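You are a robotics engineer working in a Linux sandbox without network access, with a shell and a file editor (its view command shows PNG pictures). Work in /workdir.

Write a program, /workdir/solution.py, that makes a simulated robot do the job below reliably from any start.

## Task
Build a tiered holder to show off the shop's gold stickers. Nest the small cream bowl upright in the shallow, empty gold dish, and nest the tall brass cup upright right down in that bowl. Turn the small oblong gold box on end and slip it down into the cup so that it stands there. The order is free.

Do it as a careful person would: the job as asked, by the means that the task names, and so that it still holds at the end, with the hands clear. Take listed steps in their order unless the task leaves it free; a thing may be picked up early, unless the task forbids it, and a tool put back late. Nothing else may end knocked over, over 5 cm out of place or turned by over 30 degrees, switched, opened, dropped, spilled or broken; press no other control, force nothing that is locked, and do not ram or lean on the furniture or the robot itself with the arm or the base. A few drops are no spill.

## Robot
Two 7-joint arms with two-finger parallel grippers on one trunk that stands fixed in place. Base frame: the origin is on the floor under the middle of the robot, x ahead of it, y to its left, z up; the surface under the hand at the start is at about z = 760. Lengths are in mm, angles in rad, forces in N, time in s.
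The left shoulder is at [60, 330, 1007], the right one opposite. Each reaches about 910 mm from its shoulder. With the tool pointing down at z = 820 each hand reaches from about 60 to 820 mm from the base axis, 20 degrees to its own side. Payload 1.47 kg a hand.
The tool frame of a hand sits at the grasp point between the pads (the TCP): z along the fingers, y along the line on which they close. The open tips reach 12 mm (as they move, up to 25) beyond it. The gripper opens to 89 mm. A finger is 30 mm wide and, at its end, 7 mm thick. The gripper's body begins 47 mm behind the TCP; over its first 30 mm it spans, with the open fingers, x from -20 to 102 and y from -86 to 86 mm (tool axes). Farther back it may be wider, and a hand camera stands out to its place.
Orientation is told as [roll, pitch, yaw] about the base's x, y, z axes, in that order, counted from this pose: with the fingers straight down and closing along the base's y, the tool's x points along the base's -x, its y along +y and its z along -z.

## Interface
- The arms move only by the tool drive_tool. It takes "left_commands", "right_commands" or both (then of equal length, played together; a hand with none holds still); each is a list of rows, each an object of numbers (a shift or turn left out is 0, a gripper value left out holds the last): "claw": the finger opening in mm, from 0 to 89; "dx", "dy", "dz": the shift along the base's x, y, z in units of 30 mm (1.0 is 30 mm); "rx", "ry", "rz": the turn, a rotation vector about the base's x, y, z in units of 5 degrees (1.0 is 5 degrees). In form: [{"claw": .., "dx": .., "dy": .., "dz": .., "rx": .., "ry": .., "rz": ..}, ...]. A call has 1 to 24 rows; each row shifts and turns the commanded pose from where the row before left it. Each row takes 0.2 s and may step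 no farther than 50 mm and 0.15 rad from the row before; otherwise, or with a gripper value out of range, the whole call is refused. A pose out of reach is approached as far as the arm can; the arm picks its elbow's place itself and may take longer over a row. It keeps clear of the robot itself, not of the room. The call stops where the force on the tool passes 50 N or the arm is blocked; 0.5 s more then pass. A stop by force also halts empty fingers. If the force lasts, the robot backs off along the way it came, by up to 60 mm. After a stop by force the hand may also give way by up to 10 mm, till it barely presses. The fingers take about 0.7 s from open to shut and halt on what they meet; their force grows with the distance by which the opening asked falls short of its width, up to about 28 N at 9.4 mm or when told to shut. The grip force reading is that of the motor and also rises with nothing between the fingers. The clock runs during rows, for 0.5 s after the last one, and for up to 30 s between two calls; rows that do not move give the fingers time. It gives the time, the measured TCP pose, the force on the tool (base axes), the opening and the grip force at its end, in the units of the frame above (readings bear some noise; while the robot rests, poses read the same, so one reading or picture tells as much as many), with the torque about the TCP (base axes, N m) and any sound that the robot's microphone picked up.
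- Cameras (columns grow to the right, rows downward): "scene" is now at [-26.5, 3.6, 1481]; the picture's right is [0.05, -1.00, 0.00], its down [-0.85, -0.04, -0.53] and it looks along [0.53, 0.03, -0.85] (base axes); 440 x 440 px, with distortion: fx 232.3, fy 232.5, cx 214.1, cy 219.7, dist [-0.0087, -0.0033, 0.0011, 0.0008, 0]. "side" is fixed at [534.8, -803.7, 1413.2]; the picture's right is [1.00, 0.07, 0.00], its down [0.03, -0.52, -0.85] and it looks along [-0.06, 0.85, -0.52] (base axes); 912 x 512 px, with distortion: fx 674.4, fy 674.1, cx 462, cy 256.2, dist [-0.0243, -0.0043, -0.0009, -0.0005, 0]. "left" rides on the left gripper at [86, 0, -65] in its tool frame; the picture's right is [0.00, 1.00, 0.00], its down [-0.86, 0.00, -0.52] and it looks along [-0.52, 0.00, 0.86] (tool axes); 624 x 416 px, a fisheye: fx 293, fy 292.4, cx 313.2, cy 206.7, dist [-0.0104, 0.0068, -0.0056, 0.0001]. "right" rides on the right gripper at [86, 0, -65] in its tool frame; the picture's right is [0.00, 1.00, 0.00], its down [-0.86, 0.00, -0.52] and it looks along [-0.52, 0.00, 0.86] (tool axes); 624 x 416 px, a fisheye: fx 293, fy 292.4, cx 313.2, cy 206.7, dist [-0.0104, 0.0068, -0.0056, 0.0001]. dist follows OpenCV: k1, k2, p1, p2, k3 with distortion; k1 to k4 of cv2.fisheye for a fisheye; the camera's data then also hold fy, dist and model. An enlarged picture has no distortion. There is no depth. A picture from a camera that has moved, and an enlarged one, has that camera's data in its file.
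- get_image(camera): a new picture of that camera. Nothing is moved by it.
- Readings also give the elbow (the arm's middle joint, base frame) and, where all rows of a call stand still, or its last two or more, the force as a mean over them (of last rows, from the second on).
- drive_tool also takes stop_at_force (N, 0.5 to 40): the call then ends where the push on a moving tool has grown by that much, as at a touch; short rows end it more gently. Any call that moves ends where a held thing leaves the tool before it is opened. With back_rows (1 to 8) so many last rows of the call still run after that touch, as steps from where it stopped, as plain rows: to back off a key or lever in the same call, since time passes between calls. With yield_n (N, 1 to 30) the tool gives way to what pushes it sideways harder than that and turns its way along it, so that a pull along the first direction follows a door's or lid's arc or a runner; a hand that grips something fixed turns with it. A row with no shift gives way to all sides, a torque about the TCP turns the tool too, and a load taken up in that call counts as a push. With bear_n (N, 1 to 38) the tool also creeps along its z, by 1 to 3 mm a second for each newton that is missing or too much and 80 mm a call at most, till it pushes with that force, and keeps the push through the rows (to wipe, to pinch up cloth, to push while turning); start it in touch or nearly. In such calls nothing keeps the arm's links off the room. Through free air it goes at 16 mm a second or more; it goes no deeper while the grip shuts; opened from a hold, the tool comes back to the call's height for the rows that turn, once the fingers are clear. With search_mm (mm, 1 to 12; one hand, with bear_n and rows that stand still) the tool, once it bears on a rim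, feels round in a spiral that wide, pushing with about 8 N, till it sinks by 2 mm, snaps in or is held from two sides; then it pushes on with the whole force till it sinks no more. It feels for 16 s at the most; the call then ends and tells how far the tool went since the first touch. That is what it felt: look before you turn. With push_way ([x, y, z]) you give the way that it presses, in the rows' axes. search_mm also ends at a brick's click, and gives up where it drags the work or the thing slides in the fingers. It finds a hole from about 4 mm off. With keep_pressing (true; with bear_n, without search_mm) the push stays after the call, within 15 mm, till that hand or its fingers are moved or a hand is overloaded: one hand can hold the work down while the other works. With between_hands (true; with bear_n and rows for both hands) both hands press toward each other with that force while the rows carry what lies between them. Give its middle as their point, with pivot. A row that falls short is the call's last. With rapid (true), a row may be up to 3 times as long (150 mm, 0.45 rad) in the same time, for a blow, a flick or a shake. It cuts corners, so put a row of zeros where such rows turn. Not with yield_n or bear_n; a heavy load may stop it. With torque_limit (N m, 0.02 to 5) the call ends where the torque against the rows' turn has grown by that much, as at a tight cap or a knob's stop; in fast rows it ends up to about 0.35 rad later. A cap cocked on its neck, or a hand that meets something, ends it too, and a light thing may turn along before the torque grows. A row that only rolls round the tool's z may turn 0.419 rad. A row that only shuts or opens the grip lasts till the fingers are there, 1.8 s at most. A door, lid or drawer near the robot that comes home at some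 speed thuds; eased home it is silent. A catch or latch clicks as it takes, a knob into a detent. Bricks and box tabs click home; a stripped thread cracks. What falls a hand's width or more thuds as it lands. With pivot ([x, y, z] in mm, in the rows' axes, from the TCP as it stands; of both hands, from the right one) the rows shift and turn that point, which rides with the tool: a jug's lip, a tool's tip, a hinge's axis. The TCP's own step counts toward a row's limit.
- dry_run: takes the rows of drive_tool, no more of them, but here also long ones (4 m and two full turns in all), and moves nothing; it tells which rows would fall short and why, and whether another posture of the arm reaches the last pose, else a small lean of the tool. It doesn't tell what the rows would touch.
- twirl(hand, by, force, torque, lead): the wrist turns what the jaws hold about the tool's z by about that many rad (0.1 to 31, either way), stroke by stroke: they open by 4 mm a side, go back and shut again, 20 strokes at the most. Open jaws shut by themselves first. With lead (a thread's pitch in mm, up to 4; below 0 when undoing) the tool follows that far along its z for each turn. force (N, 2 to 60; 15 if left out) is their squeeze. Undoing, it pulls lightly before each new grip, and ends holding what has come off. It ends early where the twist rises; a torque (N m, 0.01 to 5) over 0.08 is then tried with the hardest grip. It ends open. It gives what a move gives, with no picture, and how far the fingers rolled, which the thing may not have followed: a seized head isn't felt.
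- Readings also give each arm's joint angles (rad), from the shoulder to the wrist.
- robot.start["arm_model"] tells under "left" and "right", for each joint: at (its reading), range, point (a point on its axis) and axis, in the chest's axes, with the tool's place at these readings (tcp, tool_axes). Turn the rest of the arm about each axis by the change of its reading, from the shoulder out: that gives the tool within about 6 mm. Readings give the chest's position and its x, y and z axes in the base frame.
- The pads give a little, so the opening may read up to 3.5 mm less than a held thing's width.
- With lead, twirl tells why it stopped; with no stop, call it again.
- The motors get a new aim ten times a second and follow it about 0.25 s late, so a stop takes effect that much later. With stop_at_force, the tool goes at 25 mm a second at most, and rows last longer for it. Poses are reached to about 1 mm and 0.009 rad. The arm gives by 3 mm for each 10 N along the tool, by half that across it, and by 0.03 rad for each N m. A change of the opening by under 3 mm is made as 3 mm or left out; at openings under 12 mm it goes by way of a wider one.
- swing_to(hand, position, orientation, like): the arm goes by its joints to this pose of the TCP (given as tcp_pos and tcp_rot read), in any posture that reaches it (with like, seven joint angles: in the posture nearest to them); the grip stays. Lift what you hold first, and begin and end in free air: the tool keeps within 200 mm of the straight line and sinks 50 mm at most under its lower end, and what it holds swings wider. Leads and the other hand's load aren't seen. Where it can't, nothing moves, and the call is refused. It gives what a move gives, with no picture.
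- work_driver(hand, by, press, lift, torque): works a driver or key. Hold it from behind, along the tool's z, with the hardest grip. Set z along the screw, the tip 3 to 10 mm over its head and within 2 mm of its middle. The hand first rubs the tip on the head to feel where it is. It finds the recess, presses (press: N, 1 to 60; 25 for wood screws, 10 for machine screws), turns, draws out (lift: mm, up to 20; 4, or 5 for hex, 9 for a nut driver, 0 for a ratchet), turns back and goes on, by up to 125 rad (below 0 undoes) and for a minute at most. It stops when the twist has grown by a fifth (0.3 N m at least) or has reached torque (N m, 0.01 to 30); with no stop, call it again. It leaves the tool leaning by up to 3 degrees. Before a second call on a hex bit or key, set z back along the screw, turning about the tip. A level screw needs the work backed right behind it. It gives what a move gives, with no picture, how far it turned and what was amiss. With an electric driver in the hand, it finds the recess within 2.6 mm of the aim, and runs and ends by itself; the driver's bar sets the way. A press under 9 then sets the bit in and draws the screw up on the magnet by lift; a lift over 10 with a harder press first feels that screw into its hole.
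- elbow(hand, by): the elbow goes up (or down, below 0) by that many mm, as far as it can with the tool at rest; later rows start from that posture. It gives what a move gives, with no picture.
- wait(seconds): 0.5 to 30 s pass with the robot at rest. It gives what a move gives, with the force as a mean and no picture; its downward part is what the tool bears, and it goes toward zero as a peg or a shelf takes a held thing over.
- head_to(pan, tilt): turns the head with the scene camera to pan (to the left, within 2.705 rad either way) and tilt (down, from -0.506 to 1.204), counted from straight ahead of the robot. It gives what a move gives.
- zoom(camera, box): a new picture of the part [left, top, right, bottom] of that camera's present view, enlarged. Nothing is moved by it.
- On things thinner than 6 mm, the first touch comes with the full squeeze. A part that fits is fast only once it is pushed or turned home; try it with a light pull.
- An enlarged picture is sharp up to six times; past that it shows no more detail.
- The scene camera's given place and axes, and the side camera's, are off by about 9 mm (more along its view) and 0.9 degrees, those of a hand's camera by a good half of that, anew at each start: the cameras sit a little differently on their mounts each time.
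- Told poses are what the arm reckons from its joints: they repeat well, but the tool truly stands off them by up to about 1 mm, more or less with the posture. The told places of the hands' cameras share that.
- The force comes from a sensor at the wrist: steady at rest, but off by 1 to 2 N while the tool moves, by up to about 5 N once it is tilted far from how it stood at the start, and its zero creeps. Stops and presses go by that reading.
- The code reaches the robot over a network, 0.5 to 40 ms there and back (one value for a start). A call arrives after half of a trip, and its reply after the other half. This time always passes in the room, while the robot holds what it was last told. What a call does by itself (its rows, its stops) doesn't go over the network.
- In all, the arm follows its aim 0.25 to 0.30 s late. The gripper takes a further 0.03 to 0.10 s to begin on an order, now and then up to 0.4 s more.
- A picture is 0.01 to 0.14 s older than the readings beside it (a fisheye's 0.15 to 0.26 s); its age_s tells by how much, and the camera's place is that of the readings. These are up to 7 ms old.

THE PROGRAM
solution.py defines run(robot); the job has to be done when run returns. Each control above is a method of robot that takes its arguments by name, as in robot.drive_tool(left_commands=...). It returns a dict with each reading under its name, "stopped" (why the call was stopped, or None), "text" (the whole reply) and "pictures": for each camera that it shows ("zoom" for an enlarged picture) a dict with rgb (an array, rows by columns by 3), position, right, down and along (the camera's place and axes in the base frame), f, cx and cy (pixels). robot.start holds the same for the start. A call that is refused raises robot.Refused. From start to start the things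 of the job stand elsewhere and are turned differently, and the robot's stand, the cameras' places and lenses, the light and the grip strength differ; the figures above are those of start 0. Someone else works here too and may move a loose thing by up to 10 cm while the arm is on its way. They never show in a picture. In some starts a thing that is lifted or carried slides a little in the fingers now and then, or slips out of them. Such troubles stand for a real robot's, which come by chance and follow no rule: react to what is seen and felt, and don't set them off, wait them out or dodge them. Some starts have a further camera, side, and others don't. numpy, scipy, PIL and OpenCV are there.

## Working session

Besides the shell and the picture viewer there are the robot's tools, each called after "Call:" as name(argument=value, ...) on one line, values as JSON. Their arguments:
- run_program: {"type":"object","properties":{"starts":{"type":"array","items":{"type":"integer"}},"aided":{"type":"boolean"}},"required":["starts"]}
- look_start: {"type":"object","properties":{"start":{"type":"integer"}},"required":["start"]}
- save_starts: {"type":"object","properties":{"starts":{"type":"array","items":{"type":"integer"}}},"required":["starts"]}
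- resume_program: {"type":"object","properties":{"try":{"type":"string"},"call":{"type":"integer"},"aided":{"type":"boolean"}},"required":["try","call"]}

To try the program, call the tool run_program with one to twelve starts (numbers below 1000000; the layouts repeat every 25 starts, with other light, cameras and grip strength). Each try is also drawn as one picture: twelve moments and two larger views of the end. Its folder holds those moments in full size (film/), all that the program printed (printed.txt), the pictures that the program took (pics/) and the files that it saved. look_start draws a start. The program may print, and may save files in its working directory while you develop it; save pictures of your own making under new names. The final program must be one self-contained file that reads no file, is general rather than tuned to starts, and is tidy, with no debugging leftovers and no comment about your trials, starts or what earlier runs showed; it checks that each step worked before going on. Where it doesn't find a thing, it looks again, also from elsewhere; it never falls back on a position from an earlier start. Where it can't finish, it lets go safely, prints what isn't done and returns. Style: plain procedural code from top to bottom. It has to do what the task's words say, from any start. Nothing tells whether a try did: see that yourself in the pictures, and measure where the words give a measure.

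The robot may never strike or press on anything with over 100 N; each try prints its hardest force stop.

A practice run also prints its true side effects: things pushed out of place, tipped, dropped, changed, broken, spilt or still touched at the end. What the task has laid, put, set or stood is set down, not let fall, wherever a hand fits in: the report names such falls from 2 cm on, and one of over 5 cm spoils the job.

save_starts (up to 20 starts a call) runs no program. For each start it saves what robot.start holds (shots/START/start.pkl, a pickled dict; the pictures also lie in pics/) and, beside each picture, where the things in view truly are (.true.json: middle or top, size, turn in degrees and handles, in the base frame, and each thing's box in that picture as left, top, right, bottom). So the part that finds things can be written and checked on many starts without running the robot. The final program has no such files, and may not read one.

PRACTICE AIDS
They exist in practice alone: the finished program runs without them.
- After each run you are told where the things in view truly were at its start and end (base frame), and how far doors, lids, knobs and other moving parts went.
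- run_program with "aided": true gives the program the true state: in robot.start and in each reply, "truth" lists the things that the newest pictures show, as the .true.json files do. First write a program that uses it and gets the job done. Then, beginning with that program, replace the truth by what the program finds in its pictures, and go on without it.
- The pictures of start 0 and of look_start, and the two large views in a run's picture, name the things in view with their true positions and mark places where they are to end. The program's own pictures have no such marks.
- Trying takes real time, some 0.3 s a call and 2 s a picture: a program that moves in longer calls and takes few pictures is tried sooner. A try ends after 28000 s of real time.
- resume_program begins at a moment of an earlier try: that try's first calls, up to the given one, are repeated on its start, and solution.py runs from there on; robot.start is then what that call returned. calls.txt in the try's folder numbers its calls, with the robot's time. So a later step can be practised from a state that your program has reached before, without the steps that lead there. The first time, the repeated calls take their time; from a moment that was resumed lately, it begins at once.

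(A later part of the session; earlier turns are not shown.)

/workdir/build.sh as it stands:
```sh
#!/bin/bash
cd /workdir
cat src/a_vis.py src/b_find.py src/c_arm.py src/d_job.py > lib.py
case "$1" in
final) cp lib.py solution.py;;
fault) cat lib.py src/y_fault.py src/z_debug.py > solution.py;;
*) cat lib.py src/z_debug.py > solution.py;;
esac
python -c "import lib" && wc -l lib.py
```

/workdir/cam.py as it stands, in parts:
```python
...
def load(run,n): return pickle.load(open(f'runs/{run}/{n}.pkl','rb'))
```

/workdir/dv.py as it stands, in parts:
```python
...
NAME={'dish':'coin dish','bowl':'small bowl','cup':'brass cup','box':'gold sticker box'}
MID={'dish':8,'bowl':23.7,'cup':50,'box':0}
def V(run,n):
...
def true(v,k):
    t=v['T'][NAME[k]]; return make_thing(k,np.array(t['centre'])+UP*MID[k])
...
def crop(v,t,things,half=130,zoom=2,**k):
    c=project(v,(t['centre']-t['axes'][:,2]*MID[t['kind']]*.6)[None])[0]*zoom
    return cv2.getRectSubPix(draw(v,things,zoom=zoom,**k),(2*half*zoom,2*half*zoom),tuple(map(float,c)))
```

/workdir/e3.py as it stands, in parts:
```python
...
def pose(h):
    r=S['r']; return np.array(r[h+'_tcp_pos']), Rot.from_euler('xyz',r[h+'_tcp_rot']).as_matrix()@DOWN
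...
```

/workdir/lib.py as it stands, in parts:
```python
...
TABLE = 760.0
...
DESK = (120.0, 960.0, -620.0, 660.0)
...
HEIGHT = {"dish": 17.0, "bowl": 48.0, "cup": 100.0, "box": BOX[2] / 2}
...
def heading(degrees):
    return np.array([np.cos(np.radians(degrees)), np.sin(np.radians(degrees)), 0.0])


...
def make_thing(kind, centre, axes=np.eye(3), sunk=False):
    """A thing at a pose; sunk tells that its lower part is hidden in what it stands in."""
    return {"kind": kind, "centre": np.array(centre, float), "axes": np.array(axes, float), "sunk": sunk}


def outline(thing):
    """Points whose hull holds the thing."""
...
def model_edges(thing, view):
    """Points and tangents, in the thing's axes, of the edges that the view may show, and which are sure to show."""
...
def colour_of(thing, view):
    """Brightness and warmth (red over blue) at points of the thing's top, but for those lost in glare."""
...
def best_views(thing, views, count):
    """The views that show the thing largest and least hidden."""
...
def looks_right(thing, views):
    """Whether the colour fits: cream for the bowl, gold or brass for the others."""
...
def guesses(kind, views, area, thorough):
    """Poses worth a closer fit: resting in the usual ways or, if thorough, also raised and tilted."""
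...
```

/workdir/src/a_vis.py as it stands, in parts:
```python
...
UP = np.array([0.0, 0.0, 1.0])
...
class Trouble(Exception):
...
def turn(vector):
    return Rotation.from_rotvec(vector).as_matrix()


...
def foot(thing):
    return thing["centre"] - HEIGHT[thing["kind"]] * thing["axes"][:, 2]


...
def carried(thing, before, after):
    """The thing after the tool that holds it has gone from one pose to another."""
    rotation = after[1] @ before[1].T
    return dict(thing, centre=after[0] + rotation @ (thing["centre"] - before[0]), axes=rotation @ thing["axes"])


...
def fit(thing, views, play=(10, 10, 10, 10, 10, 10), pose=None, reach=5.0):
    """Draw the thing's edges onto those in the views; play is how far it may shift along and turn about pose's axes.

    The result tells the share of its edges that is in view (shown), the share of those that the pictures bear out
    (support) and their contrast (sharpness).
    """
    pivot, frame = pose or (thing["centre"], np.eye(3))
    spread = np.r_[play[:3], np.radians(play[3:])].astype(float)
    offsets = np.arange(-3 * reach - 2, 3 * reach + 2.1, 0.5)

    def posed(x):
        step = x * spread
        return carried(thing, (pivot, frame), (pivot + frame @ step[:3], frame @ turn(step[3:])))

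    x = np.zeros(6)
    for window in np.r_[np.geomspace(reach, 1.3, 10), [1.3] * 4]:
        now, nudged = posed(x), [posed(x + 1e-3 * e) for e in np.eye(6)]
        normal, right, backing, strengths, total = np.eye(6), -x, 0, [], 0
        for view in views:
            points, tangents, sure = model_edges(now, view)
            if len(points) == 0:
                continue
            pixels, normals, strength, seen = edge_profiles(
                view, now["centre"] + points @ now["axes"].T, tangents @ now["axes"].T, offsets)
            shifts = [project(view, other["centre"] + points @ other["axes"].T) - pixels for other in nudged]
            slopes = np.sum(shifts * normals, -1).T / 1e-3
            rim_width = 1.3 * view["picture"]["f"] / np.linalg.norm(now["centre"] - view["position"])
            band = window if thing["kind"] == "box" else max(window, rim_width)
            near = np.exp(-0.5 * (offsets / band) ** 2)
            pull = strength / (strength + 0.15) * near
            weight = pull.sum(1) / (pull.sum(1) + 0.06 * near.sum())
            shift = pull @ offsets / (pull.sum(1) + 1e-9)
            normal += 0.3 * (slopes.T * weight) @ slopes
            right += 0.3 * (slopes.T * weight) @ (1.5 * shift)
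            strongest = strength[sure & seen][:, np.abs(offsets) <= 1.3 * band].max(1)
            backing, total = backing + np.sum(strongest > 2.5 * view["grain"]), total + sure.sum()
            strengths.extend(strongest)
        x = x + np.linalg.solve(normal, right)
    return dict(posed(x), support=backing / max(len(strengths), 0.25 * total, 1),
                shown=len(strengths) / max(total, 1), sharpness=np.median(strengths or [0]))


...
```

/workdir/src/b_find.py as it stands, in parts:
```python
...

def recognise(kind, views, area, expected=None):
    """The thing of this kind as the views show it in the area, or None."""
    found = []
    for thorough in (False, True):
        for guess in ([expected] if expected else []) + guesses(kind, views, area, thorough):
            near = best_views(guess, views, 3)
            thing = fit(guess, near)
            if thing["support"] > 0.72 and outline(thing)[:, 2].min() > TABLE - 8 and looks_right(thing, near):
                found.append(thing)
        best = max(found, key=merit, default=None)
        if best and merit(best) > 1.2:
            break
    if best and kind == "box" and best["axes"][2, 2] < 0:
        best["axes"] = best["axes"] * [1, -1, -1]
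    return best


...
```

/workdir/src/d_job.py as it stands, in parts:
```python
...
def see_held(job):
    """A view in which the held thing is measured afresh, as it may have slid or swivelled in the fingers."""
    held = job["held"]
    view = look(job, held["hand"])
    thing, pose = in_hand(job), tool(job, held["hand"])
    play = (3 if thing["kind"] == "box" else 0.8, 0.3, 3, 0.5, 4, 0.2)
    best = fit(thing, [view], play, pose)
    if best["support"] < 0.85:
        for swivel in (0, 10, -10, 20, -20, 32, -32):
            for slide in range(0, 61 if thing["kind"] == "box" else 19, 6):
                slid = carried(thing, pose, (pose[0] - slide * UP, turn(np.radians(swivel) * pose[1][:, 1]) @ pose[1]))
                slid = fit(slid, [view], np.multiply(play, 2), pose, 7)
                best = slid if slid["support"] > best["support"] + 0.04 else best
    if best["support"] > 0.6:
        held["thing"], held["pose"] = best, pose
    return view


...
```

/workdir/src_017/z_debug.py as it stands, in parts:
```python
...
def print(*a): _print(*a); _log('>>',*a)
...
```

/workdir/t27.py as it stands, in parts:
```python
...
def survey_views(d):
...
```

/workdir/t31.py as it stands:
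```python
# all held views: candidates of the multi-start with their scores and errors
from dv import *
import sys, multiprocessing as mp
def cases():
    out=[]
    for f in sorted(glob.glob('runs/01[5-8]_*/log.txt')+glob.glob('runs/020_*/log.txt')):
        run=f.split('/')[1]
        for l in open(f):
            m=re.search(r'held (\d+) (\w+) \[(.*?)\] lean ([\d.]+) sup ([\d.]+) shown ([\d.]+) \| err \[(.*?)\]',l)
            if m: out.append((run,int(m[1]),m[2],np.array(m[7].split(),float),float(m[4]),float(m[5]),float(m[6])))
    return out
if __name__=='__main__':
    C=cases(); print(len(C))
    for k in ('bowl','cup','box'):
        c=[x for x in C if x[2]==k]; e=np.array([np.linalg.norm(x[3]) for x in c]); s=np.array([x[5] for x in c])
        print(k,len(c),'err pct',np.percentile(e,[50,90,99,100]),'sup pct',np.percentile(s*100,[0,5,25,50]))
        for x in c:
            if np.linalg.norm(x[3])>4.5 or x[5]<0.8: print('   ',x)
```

```bash
cd /workdir && cp -r src src_019 && python - <<'EOF'
p='src/a_vis.py'; s=open(p).read()
s=s.replace('''    The result tells the share of its edges that is in view (shown), the share of those that the pictures bear out
    (support) and their contrast (sharpness).
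''','''    The result tells the share of its sure edges that is in view (shown), the share of those that the pictures bear
    out (support), their contrast (sharpness), and a tally of all edge points for and against it (evidence).
''')
s=s.replace('''        normal, right, backing, strengths, total = np.eye(6), -x, 0, [], 0
''','''        normal, right, backing, evidence, strengths, total = np.eye(6), -x, 0, 0.0, [], 0
''')
s=s.replace('''            strongest = strength[sure & seen][:, np.abs(offsets) <= 1.3 * band].max(1)
            backing, total = backing + np.sum(strongest > 2.5 * view["grain"]), total + sure.sum()
            strengths.extend(strongest)
''','''            strongest = strength[:, np.abs(offsets) <= 1.3 * band].max(1)
            borne_out = strongest > 2.5 * view["grain"]
            backing, total = backing + np.sum(borne_out[sure & seen]), total + sure.sum()
            evidence += np.sum(borne_out[seen] - 0.55)
            strengths.extend(strongest[sure & seen])
''')
s=s.replace('''    return dict(posed(x), support=backing / max(len(strengths), 0.25 * total, 1),
''','''    return dict(posed(x), support=backing / max(len(strengths), 0.25 * total, 1), evidence=evidence,
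''')
open(p,'w').write(s)
p='src/d_job.py'; s=open(p).read()
old=s[s.index('    if best["support"] < 0.85:\n        for swivel'):s.index('    if best["support"] > 0.6:')]
new='''    for swivel in (0, 10, -10, 20, -20, 32, -32):
        for slide in range(0, 61 if thing["kind"] == "box" else 19, 6):
            slid = carried(thing, pose, (pose[0] - slide * UP, turn(np.radians(swivel) * pose[1][:, 1]) @ pose[1]))
            slid = fit(slid, [view], np.multiply(play, 2), pose, 7)
            best = slid if slid["evidence"] > best["evidence"] + 5 else best
'''
s=s.replace(old,new); open(p,'w').write(s)
EOF
./build.sh final; cat > t37.py <<'EOF'
from dv import *
from t31 import cases
import multiprocessing as mp, lib
def work(c):
    run,n,kind=c[:3]
    v=V(run,n); pose=v['pose']; t0=true(v,kind)
    ref=fit(t0,[v],(1,1,1,1,3,1),pose)
    lib.look=lambda job,hand:v
    lib.tool=lambda job,hand:pose
    lib.width=lambda job,hand:v['w']
    res=[]
    for lift,sw in ((0,0),(9,0),(5,12),(0,-15)):
        prior=carried(ref,pose,(pose[0]+lift*UP,turn(np.radians(sw)*pose[1][:,1])@pose[1]))
        job={'held':{'hand':v['hand'],'thing':prior,'pose':pose,'shut':6}}
        t=time.process_time(); see_held(job)
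        res.append(np.linalg.norm(foot(job['held']['thing'])-foot(ref)))
    return c[:3],np.array(res),time.process_time()-t
if __name__=='__main__':
    C=[c for c in cases() if c[2]!='box']
    with mp.Pool(2) as p: R=p.map(work,C,1)
    for k in ('bowl','cup'):
        E=np.array([r[1] for r in R if r[0][2]==k]); print(k,len(E),'median',np.median(E,0),'max',E.max(0),'n>4',(E>4).sum(0),'dt',np.mean([r[2] for r in R]))
    for r in R:
        if r[1].max()>4: print(r)
EOF
export OMP_NUM_THREADS=1 OPENBLAS_NUM_THREADS=1; time timeout 570 python t37.py
```

```text
1152 lib.py
bowl 35 median [0.2 2.3 0.8 0.5] max [1.9 5.3 4.  2.4] n>4 [0 2 1 0] dt 2.097309643880597
cup 32 median [ 0.1  0.1 19.1  0.1] max [23.5 23.5 23.6 23.6] n>4 [ 6  6 23  7] dt 2.097309643880597
(('016_start220', 26, 'cup'), array([ 0. ,  0.1, 22. ,  0.1]), 2.716269057)
(('016_start222', 31, 'cup'), array([ 0. ,  0.1, 19.7,  0.2]), 2.8034719579999994)
(('016_start223', 20, 'bowl'), array([1.9, 5.3, 4. , 2.1]), 1.5883895930000023)
(('016_start223', 26, 'cup'), array([19. , 19.1, 19. , 19. ]), 2.7963058760000017)
(('016_start225', 26, 'cup'), array([19.5, 19.5, 19.5, 19.6]), 2.924169616999997)
(('016_start227', 26, 'cup'), array([ 0.1,  0.1, 20.6,  0.2]), 2.3135646409999993)
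(('016_start228', 20, 'bowl'), array([1.2, 5. , 1.3, 1.7]), 1.383095234999999)
(('016_start229', 31, 'cup'), array([ 0.2,  0.1, 20. ,  0.2]), 2.842261119)
(('016_start230', 26, 'cup'), array([ 0. ,  0. , 21.3,  0. ]), 2.677811840000004)
(('016_start231', 31, 'cup'), array([ 0.1,  0.1, 16.6,  0.1]), 2.63295269999999)
(('016_start233', 31, 'cup'), array([ 0.1,  0.1, 19.6,  0.1]), 2.405274687000002)
(('017_start234', 31, 'cup'), array([ 0.1,  0.2, 17.9,  0.1]), 1.9806827620000007)
(('017_start235', 26, 'cup'), array([ 0.1,  0.1, 22.1,  0.1]), 2.552249945)
(('017_start236', 26, 'cup'), array([ 0. ,  0.2, 20.7,  0.1]), 2.7684879669999987)
(('017_start237', 31, 'cup'), array([ 0. ,  0.1, 19.3,  0.1]), 2.895686098999988)
(('017_start239', 26, 'cup'), array([ 0.1,  0. , 17.7,  0.1]), 2.2241867269999887)
(('017_start241', 26, 'cup'), array([19. ,  0.2, 19. , 19. ]), 2.6565157590000013)
(('017_start242', 26, 'cup'), array([ 0.1,  0. , 19.2,  0.1]), 2.720155874999989)
(('017_start243', 26, 'cup'), array([ 0.1,  0.1, 19. ,  0.1]), 2.546492913999998)
(('017_start244', 26, 'cup'), array([20., 20., 20., 20.]), 2.764446953999993)
(('017_start245', 26, 'cup'), array([ 0.1, 19.6, 19.5, 19.5]), 2.3771691430000033)
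(('018_start246', 48, 'cup'), array([23.5, 23.5, 23.6, 23.6]), 1.958072885000007)
(('018_start250', 49, 'cup'), array([ 0.1,  0.1, 21.2,  0.1]), 2.663009160999991)
(('020_start305', 26, 'cup'), array([ 0.1,  0.1, 20.2,  0.1]), 2.6296894210000232)
(('020_start309', 26, 'cup'), array([18.5, 18.4, 18.5, 18.5]), 2.749236269999983)
real	4m56.099s
user	9m34.897s
sys	0m0.684s
```

```bash
cd /workdir && cat > t38.py <<'EOF'
from dv import *
from t31 import cases
import multiprocessing as mp, lib
def work(c):
    run,n,kind=c[:3]
    v=V(run,n); pose=v['pose']; t0=true(v,kind)
    ref=fit(t0,[v],(1,1,1,1,3,1),pose); out=[]
    play=(0.8,0.3,3,0.5,4,0.2)
    for lift,sw in ((0,0),(9,0),(5,12),(0,-15)):
        thing=carried(ref,pose,(pose[0]+lift*UP,turn(np.radians(sw)*pose[1][:,1])@pose[1]))
        cand=[fit(thing,[v],play,pose)]
        for swivel in (0,10,-10,20,-20,32,-32):
            for slide in range(0,19,6):
                s=carried(thing,pose,(pose[0]-slide*UP,turn(np.radians(swivel)*pose[1][:,1])@pose[1]))
                cand.append(fit(s,[v],np.multiply(play,2),pose,7))
        out.append([dict(s,e=foot(s)-foot(ref),npts=len(model_edges(s,v)[0])) for s in cand])
    return c[:3],out
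if __name__=='__main__':
    C=[c for c in cases() if c[2]!='box']
    with mp.Pool(2) as p: R=p.map(work,C,1)
    pickle.dump(R,open('held3.pkl','wb'))
EOF
export OMP_NUM_THREADS=1 OPENBLAS_NUM_THREADS=1; time timeout 570 python t38.py
cat > t39.py <<'EOF'
import pickle,numpy as np
np.set_printoptions(precision=2,suppress=True,linewidth=190)
R=pickle.load(open('held3.pkl','rb'))
def ev(name,score,margin,gate=lambda s:True):
    line=name.ljust(22)
    for kind in ('bowl','cup'):
        E=[]
        for c,out in R:
            if c[2]!=kind: continue
            e=[]
            for cand in out:
                best=cand[0]
                if gate(best):
                    for s in cand[1:]:
                        if score(s)>score(best)+margin: best=s
                e.append(np.linalg.norm(best['e']))
            E.append(e)
        E=np.array(E); line+=' | %s n>5 %s max %s'%(kind,(E>5).sum(0),E.max(0).round(0))
    print(line)
ev('old',lambda s:s['support'],0.04,lambda s:s['support']<0.85)
ev('old always',lambda s:s['support'],0.04)
ev('evidence gated',lambda s:s['evidence'],5,lambda s:s['support']<0.85)
for m in (0.02,0.04,0.06): ev('llr %.2f'%m,lambda s:s['shown']*(s['support']-.55),m)
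for m in (0.02,0.04,0.06): ev('ev/npts %.2f'%m,lambda s:s['evidence']/s['npts'],m)
for m in (0.02,0.04,0.06): ev('merit %.2f'%m,lambda s:s['support']+0.3*(s['shown']+min(s['sharpness'],.5)),m)
for c,out in R:
    if c[0] in('016_start223','016_start220') and c[2]=='cup':
        for k in (0,2):
            print(c,k); 
            for s in [out[k][0]]+sorted(out[k],key=lambda s:-s['evidence'])[:2]: print('   ',s['e'],s['npts'],np.array([s['support'],s['shown'],s['sharpness'],s['evidence']]))
EOF
python t39.py
```

```text
old                    | bowl n>5 [0 5 1 2] max [ 2. 12.  7. 10.] | cup n>5 [0 0 2 0] max [ 0.  0. 20.  1.]
old always             | bowl n>5 [0 1 1 0] max [2. 5. 9. 2.] | cup n>5 [0 0 2 0] max [ 0.  0. 20.  1.]
evidence gated         | bowl n>5 [0 5 1 2] max [ 2. 12.  7. 10.] | cup n>5 [ 3  3 23  4] max [20. 20. 24. 20.]
llr 0.02               | bowl n>5 [0 1 0 0] max [2. 5. 5. 2.] | cup n>5 [0 0 0 0] max [2. 3. 2. 2.]
llr 0.04               | bowl n>5 [0 1 0 0] max [2. 5. 3. 2.] | cup n>5 [0 0 1 0] max [ 0.  0. 20.  2.]
llr 0.06               | bowl n>5 [0 2 1 0] max [2. 5. 7. 2.] | cup n>5 [0 0 4 0] max [ 0.  0. 20.  2.]
ev/npts 0.02           | bowl n>5 [0 1 0 0] max [2. 5. 5. 2.] | cup n>5 [ 8  8 18  9] max [24. 24. 24. 24.]
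ev/npts 0.04           | bowl n>5 [0 1 0 0] max [2. 5. 3. 2.] | cup n>5 [ 5  4 24  6] max [20. 20. 24. 24.]
ev/npts 0.06           | bowl n>5 [0 2 1 0] max [2. 5. 7. 2.] | cup n>5 [ 3  3 29  2] max [20. 20. 24. 20.]
merit 0.02             | bowl n>5 [0 1 0 0] max [2. 5. 5. 2.] | cup n>5 [0 0 0 0] max [0. 0. 0. 1.]
merit 0.04             | bowl n>5 [0 1 1 0] max [2. 5. 9. 2.] | cup n>5 [0 0 0 0] max [0. 0. 0. 1.]
merit 0.06             | bowl n>5 [0 1 0 0] max [2. 5. 3. 2.] | cup n>5 [0 0 1 0] max [ 0.  0. 20.  2.]
('016_start220', 26, 'cup') 0
    [-0.02 -0.01 -0.04] 167 [ 0.98  0.63  0.73 38.65]
    [-0.02 -0.01 -0.04] 167 [ 0.98  0.63  0.73 38.65]
    [-0.03 -0.01 -0.04] 167 [ 0.98  0.63  0.74 38.65]
('016_start220', 26, 'cup') 2
    [19.58 12.03  6.45] 170 [ 0.54  0.64  0.11 14.45]
    [-0.01 -0.01 -0.02] 167 [ 0.98  0.63  0.73 39.65]
    [-0.02 -0.01 -0.03] 167 [ 0.98  0.63  0.75 38.65]
('016_start223', 26, 'cup') 0
    [-0.07  0.02 -0.12] 168 [0.78 0.63 0.58 4.1 ]
    [ 14.48 -10.56   6.27] 167 [ 0.75  0.62  0.58 31.2 ]
    [ 14.62 -10.58   6.32] 167 [ 0.75  0.62  0.59 31.2 ]
('016_start223', 26, 'cup') 2
    [ 15.09 -12.22   7.39] 169 [ 0.54  0.61  0.14 14.2 ]
    [ 14.43 -10.6    6.28] 167 [ 0.75  0.62  0.58 31.2 ]
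    [ 14.58 -10.58   6.31] 167 [ 0.75  0.62  0.59 31.2 ]
real	4m14.256s
user	8m14.233s
sys	0m0.573s
```

```bash
cd /workdir && cat > t40.py <<'EOF'
import pickle,numpy as np
np.set_printoptions(precision=2,suppress=True,linewidth=190)
R=pickle.load(open('held3.pkl','rb')); B=[r for r in pickle.load(open('held2.pkl','rb')) if r[1] is not None]
def pick(cand,score,m):
    s=np.array([score(c) for c in cand]); s[0]+=m; return np.linalg.norm(cand[s.argmax()]['e'])
merit=lambda s:s['support']+0.3*(s['shown']+min(s['sharpness'],.5))
evid=lambda s:np.sum((s['prof'][0][s['prof'][1]]>2.5)-0.55)/150
for m in (0.02,0.03,0.04,0.05):
    line='%.2f'%m
    for kind in ('bowl','cup'):
        E=np.array([[pick(c,merit,m) for c in out] for r,out in R if r[2]==kind]); line+=' | %s n>5 %s max %s'%(kind,(E>5).sum(0),E.max(0).round(0))
    E=np.array([[pick(c,evid,m) for c in out] for r,out in B]); line+=' | box n>5 %s max %s'%((E>5).sum(0),E.max(0).round(0))
    print(line)
EOF
python t40.py
```

```text
0.02 | bowl n>5 [0 0 0 0] max [2. 5. 5. 3.] | cup n>5 [0 0 0 0] max [0. 0. 1. 1.] | box n>5 [0 3] max [3. 7.]
0.03 | bowl n>5 [0 0 0 0] max [2. 5. 4. 3.] | cup n>5 [0 0 0 0] max [0. 0. 1. 1.] | box n>5 [0 3] max [3. 7.]
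0.04 | bowl n>5 [0 0 0 0] max [2. 5. 4. 3.] | cup n>5 [0 0 0 0] max [0. 0. 1. 1.] | box n>5 [0 3] max [3. 7.]
0.05 | bowl n>5 [0 0 0 0] max [2. 5. 4. 3.] | cup n>5 [0 0 0 0] max [0. 0. 1. 1.] | box n>5 [0 3] max [3. 7.]
```

```bash
cd /workdir && python - <<'EOF'
p='src/d_job.py'; s=open(p).read()
old=s[s.index('    play = (3 if thing["kind"] == "box" else 0.8'):s.index('    if best["support"] > 0.6:')]
new='''    is_box = thing["kind"] == "box"
    play = (3 if is_box else 0.8, 0.3, 3, 0.5, 4, 0.2)
    fits = [fit(thing, [view], play, pose)]
    for swivel in (0, 10, -10, 20, -20, 32, -32):
        for slide in range(0, 61 if is_box else 19, 6):
            slid = carried(thing, pose, (pose[0] - slide * UP, turn(np.radians(swivel) * pose[1][:, 1]) @ pose[1]))
            fits.append(fit(slid, [view], np.multiply(play, 2), pose, 7))
    scores = [found["evidence"] / 150 if is_box else merit(found) for found in fits]
    best = fits[np.argmax(scores) if max(scores) > scores[0] + 0.035 else 0]
'''
s=s.replace(old,new); open(p,'w').write(s)
EOF
./build.sh final; sed -n '/^def see_held/,/^def resting/p' solution.py; cat t27.py | head -30; grep -n "recognise" runs/020_start304/log.txt | head -8 | cut -c1-200
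```

```text
1154 lib.py
def see_held(job):
    """A view in which the held thing is measured afresh, as it may have slid or swivelled in the fingers."""
    held = job["held"]
    view = look(job, held["hand"])
    thing, pose = in_hand(job), tool(job, held["hand"])
    is_box = thing["kind"] == "box"
    play = (3 if is_box else 0.8, 0.3, 3, 0.5, 4, 0.2)
    fits = [fit(thing, [view], play, pose)]
    for swivel in (0, 10, -10, 20, -20, 32, -32):
        for slide in range(0, 61 if is_box else 19, 6):
            slid = carried(thing, pose, (pose[0] - slide * UP, turn(np.radians(swivel) * pose[1][:, 1]) @ pose[1]))
            fits.append(fit(slid, [view], np.multiply(play, 2), pose, 7))
    scores = [found["evidence"] / 150 if is_box else merit(found) for found in fits]
    best = fits[np.argmax(scores) if max(scores) > scores[0] + 0.035 else 0]
    if best["support"] > 0.6:
        held["thing"], held["pose"] = best, pose
    return view


def resting_place(job, kind):
import sys,glob,pickle,numpy as np
from multiprocessing import Pool
from lib import *
cv2.setNumThreads(1)
def survey_views(d):
    views=[]
    for n in range(1,15):
        r=pickle.load(open(f'{d}/v{n:03d}.pkl','rb'))
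        pic=dict(r['pic'],rgb=cv2.imdecode(r['pic']['rgb'],1))
        views.append((r['hand'],hand_view(pic,np.zeros(6),r['pose'],r['w']),r['T']))
    e={}
    for k in range(15,60):
        try: o=pickle.load(open(f'{d}/v{k:03d}.pkl','rb'))
        except FileNotFoundError: break
        e[o['hand']]=o['error']
        if len(e)==2: break
    out=[]
    for h in ('right','left'):
        s=[v for hh,v,_ in views if hh==h]
        err=e[h] if h in e else calibrate(s)
        out+=[dict(v,**make_view(v['picture'],err)) for v in s]
    return out,views[-1][2]
def one(d):
    out,T=survey_views(d)
    T=np.array(T['gold sticker box']['centre'])
    res=[]
    for g in guesses('box',out,DESK,False):
        near=best_views(g,out,2); t=fit(g,near)
        c=np.vstack([colour_of(t,v) for v in near])
        if len(c)<20: continue
3:  52.7 recognise [1, 2, 3] dish [242.5 107.  776.9] lean 2.1 sup 0.98 shown 0.94 | err [ 0.2  0.2 -0.1] true tilt 0 z [760.0, 778.0] dt 1.69
4:  52.7 recognise [1, 2, 3] bowl [ 298.3 -125.7  808.4] lean 2.1 sup 0.99 shown 1.00 | err [-0.4 -1.2  0.7] true tilt 0 z [760.0, 809.0] dt 1.63
5:  52.7 recognise [1, 2, 3] cup [408.9 212.1 859.4] lean 2.1 sup 0.98 shown 0.97 | err [-1.9  0.7 -0.6] true tilt 0 z [760.0, 860.0] dt 2.88
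6:  52.7 recognise [1, 2, 3] None dt 84.0
7: 113.7 recognise [15, 16, 17] box [816.9  83.9 771.9] lean 89.8 sup 1.00 shown 0.79 | err [-0.1  0.9 -3.1] true tilt 0 z [760.0, 791.0] dt 8.68
8: 129.5 recognise [23, 24] box [816.4  84.1 775.3] lean 89.3 sup 1.00 shown 1.00 | err [-0.6  1.1  0.3] true tilt 0 z [760.0, 791.0] dt 1.75
10: 142.0 recognise [25, 26] dish [242.5 108.  777.2] lean 1.3 sup 0.99 shown 1.00 | err [0.4 1.1 0.2] true tilt 0 z [760.0, 778.0] dt 0.44
12: 152.7 recognise [27, 28] bowl [ 298.4 -125.7  809.5] lean 1.8 sup 1.00 shown 1.00 | err [ 0.2 -1.4  1.8] true tilt 0 z [760.0, 809.0] dt 0.41
```

```bash
cd /workdir && cat > t41.py <<'EOF'
from dv import *
from t27 import survey_views
views,T=survey_views('runs/020_start304'); t=T['gold sticker box']; print(t)
G=guesses('box',views,DESK,False)
for g in G:
    near=best_views(g,views,3); f=fit(g,near); c=np.vstack([colour_of(f,v) for v in near])
    print(g['centre'],f['centre'],round(f['support'],2),round(f['shown'],2),len(c),np.round(np.median(c,0),2).tolist() if len(c) else None,looks_right(f,near),outline(f)[:,2].min())
ax=np.column_stack([heading(t['yaw']),UP,np.cross(heading(t['yaw']),UP)])
g=make_thing('box',t['centre'],ax); near=best_views(g,views,4); f=fit(g,near[:3]); print('true',f['centre'],f['support'],f['shown'])
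ims=[crop(v,g,[f],half=60,zoom=3,every=4) for v in near]
cv2.imwrite('v/a.png',np.hstack(ims))
EOF
python t41.py
```

```text
{'name': 'gold sticker box', 'centre': [817.0, 83.0, 775.0], 'size': [38.0, 100.0, 31.0], 'yaw': -92.0, 'tilt': 0, 'foot_top_z': [760.0, 791.0]}
[816.   84.  775.2] [820.8  88.9 771.2] 0.96 1.0 243 [5.159999847412109, 0.8999999761581421] True 746.0652892109619
[802.  452.  775.2] [803.8 444.7 785.3] 0.55 1.0 213 [5.199999809265137, 0.33000001311302185] False 757.4334091873802
[804.  422.  775.2] [804.7 444.8 780.1] 0.58 0.86 213 [5.079999923706055, 0.3700000047683716] False 744.1345742592813
[728.  562.  775.2] [730.6 584.5 766.5] 0.83 0.66 164 [4.75, 0.3100000023841858] False 737.1207186681944
true [820.8  88.9 771. ] 0.9573643410852714 1.0
```

View /workdir/v/a.png

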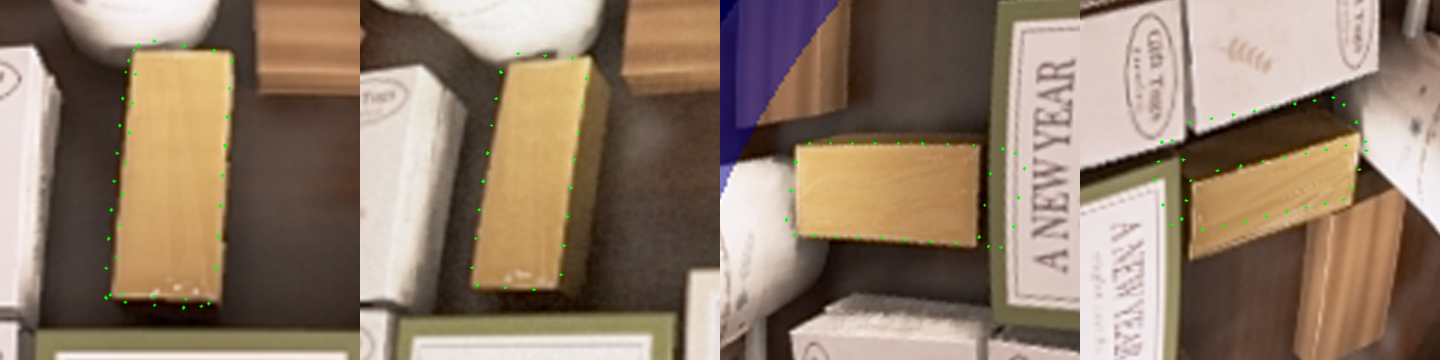

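```bash
cd /workdir && python - <<'EOF'
p='src/b_find.py'; s=open(p).read()
old=s[s.index('            thing = fit(guess, near)\n'):s.index('        best = max(found, key=merit')]
new='''            for play in ((10, 10, 10, 10, 10, 10), (10, 10, 1, 0.3, 0.3, 10)):
                thing = fit(guess, near, play)
                if outline(thing)[:, 2].min() > TABLE - 8:
                    if thing["support"] > 0.72 and looks_right(thing, near):
                        found.append(thing)
                    break
'''
s=s.replace(old,new); open(p,'w').write(s)
EOF
./build.sh final; cat > t42.py <<'EOF'
from dv import *
from t27 import survey_views
import multiprocessing as mp
def one(d):
    views,T=survey_views(d); out=[]
    t0=time.process_time()
    for k in HEIGHT:
        t=recognise(k,views,DESK)
        out.append(None if t is None else round(float(np.linalg.norm(t['centre']-t['axes'][:,2]*MID[k]-T[NAME[k]]['centre'])),1))
    return d,out,round(time.process_time()-t0)
if __name__=='__main__':
    D=sorted(glob.glob('runs/020_*')+glob.glob('runs/01[5-8]_*'))
    D=[d for d in D if glob.glob(d+'/v014.pkl')]
    with mp.Pool(2) as p:
        for r in p.imap(one,D): print(r,flush=True)
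EOF
export OMP_NUM_THREADS=1 OPENBLAS_NUM_THREADS=1; time timeout 570 python t42.py
```

```text
1157 lib.py
('runs/016_start220', [0.7, 1.5, 0.6, 3.5], 12)
('runs/016_start222', [1.7, 1.6, 2.0, 4.0], 15)
('runs/016_start223', [0.7, 1.9, 0.6, 9.4], 15)
('runs/016_start225', [1.0, 1.7, 3.1, 2.0], 14)
('runs/016_start226', [0.8, 1.8, 1.3, 2.5], 14)
('runs/016_start227', [1.5, 2.1, 3.4, 3.0], 13)
('runs/016_start228', [1.2, 1.7, 1.4, 1.9], 15)
('runs/016_start229', [2.0, 2.6, 3.7, 5.6], 14)
('runs/016_start230', [0.9, 1.4, 1.2, 4.0], 16)
('runs/016_start231', [1.2, 1.5, 1.1, 1.2], 14)
('runs/016_start232', [1.5, 2.0, 0.9, 2.6], 14)
('runs/016_start233', [1.5, 1.0, 2.1, 2.0], 15)
('runs/017_start234', [1.0, 1.8, 0.4, 3.3], 13)
('runs/017_start235', [0.7, 2.8, 1.5, 3.0], 15)
('runs/017_start236', [1.2, 2.1, 2.4, 4.4], 14)
('runs/017_start237', [0.2, 1.8, 1.0, 3.7], 12)
('runs/017_start238', [1.5, 2.2, 1.8, 6.5], 15)
('runs/017_start239', [1.4, 1.2, 1.3, 4.5], 13)
('runs/017_start240', [1.4, 3.4, 1.8, 3.9], 15)
('runs/017_start241', [1.0, 2.2, 1.5, 6.9], 15)
('runs/017_start242', [0.8, 2.5, 1.1, 1.9], 15)
('runs/017_start243', [2.5, 1.3, 2.0, 1.9], 13)
('runs/017_start244', [0.8, 2.2, 1.0, 2.8], 14)
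('runs/017_start245', [1.2, 1.7, 1.3, 4.5], 13)
('runs/018_start246', [1.7, 1.5, 0.5, 7.0], 15)
('runs/018_start247', [0.7, 3.0, 0.4, 5.1], 15)
('runs/018_start248', [0.7, 1.2, 0.5, 5.0], 14)
('runs/018_start249', [1.9, 1.3, 2.0, 1.1], 14)
('runs/018_start250', [1.6, 2.1, 1.6, 3.9], 14)
('runs/018_start251', [0.9, 1.9, 1.5, 2.5], 14)
('runs/020_start304', [0.3, 1.4, 2.1, 1.9], 16)
('runs/020_start305', [1.2, 1.6, 1.2, 2.8], 15)
('runs/020_start309', [2.0, 1.6, 1.8, 0.8], 16)
real	4m20.784s
user	8m2.512s
sys	0m13.898s
```

```bash
cd /workdir && python - <<'EOF'
p='src/b_find.py'; s=open(p).read()
old=s[s.index('            for play in ((10, 10, 10, 10, 10, 10)'):s.index('        best = max(found, key=merit')]
new='''            thing = fit(guess, near)
            if under_table(thing):
                thing = fit(guess, near, (10, 10, 1, 0.3, 0.3, 10))
            if thing["support"] > 0.72 and not under_table(thing) and looks_right(thing, near):
                found.append(thing)
'''
s=s.replace(old,new)
s=s.replace('''def recognise(kind''','''def under_table(thing):
    return outline(thing)[:, 2].min() < TABLE - 8


def recognise(kind''')
open(p,'w').write(s)
EOF
./build.sh; sed -n '/^def under_table/,/^# ---/p' solution.py; cat summ.py
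```

```text
1160 lib.py
def under_table(thing):
    return outline(thing)[:, 2].min() < TABLE - 8


def recognise(kind, views, area, expected=None):
    """The thing of this kind as the views show it in the area, or None."""
    found = []
    for thorough in (False, True):
        for guess in ([expected] if expected else []) + guesses(kind, views, area, thorough):
            near = best_views(guess, views, 3)
            thing = fit(guess, near)
            if under_table(thing):
                thing = fit(guess, near, (10, 10, 1, 0.3, 0.3, 10))
            if thing["support"] > 0.72 and not under_table(thing) and looks_right(thing, near):
                found.append(thing)
        best = max(found, key=merit, default=None)
        if best and merit(best) > 1.2:
            break
    if best and kind == "box" and best["axes"][2, 2] < 0:
        best["axes"] = best["axes"] * [1, -1, -1]
    return best


# ---------------------------------------------------------------- obstacles
import sys,glob,re
for d in sorted(glob.glob(f'runs/{sys.argv[1]}_start*'),key=lambda d:int(d.split('start')[1])):
    try: L=open(d+'/log.txt').read().split('\n')
    except FileNotFoundError: print(d,'no log'); continue
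    print(d,'picks',sum(' picked' in l for l in L),'|',*[l[13:] for l in L if 'FINAL' in l])
    for l in L:
        if re.search(r'FAULT|>> (?!The \w+ stands in)|REFUSED|RECOVER|Traceback|sound|None dt',l) or ('stop:' in l and 'as was asked' not in l): print('    ',l[:200])
```

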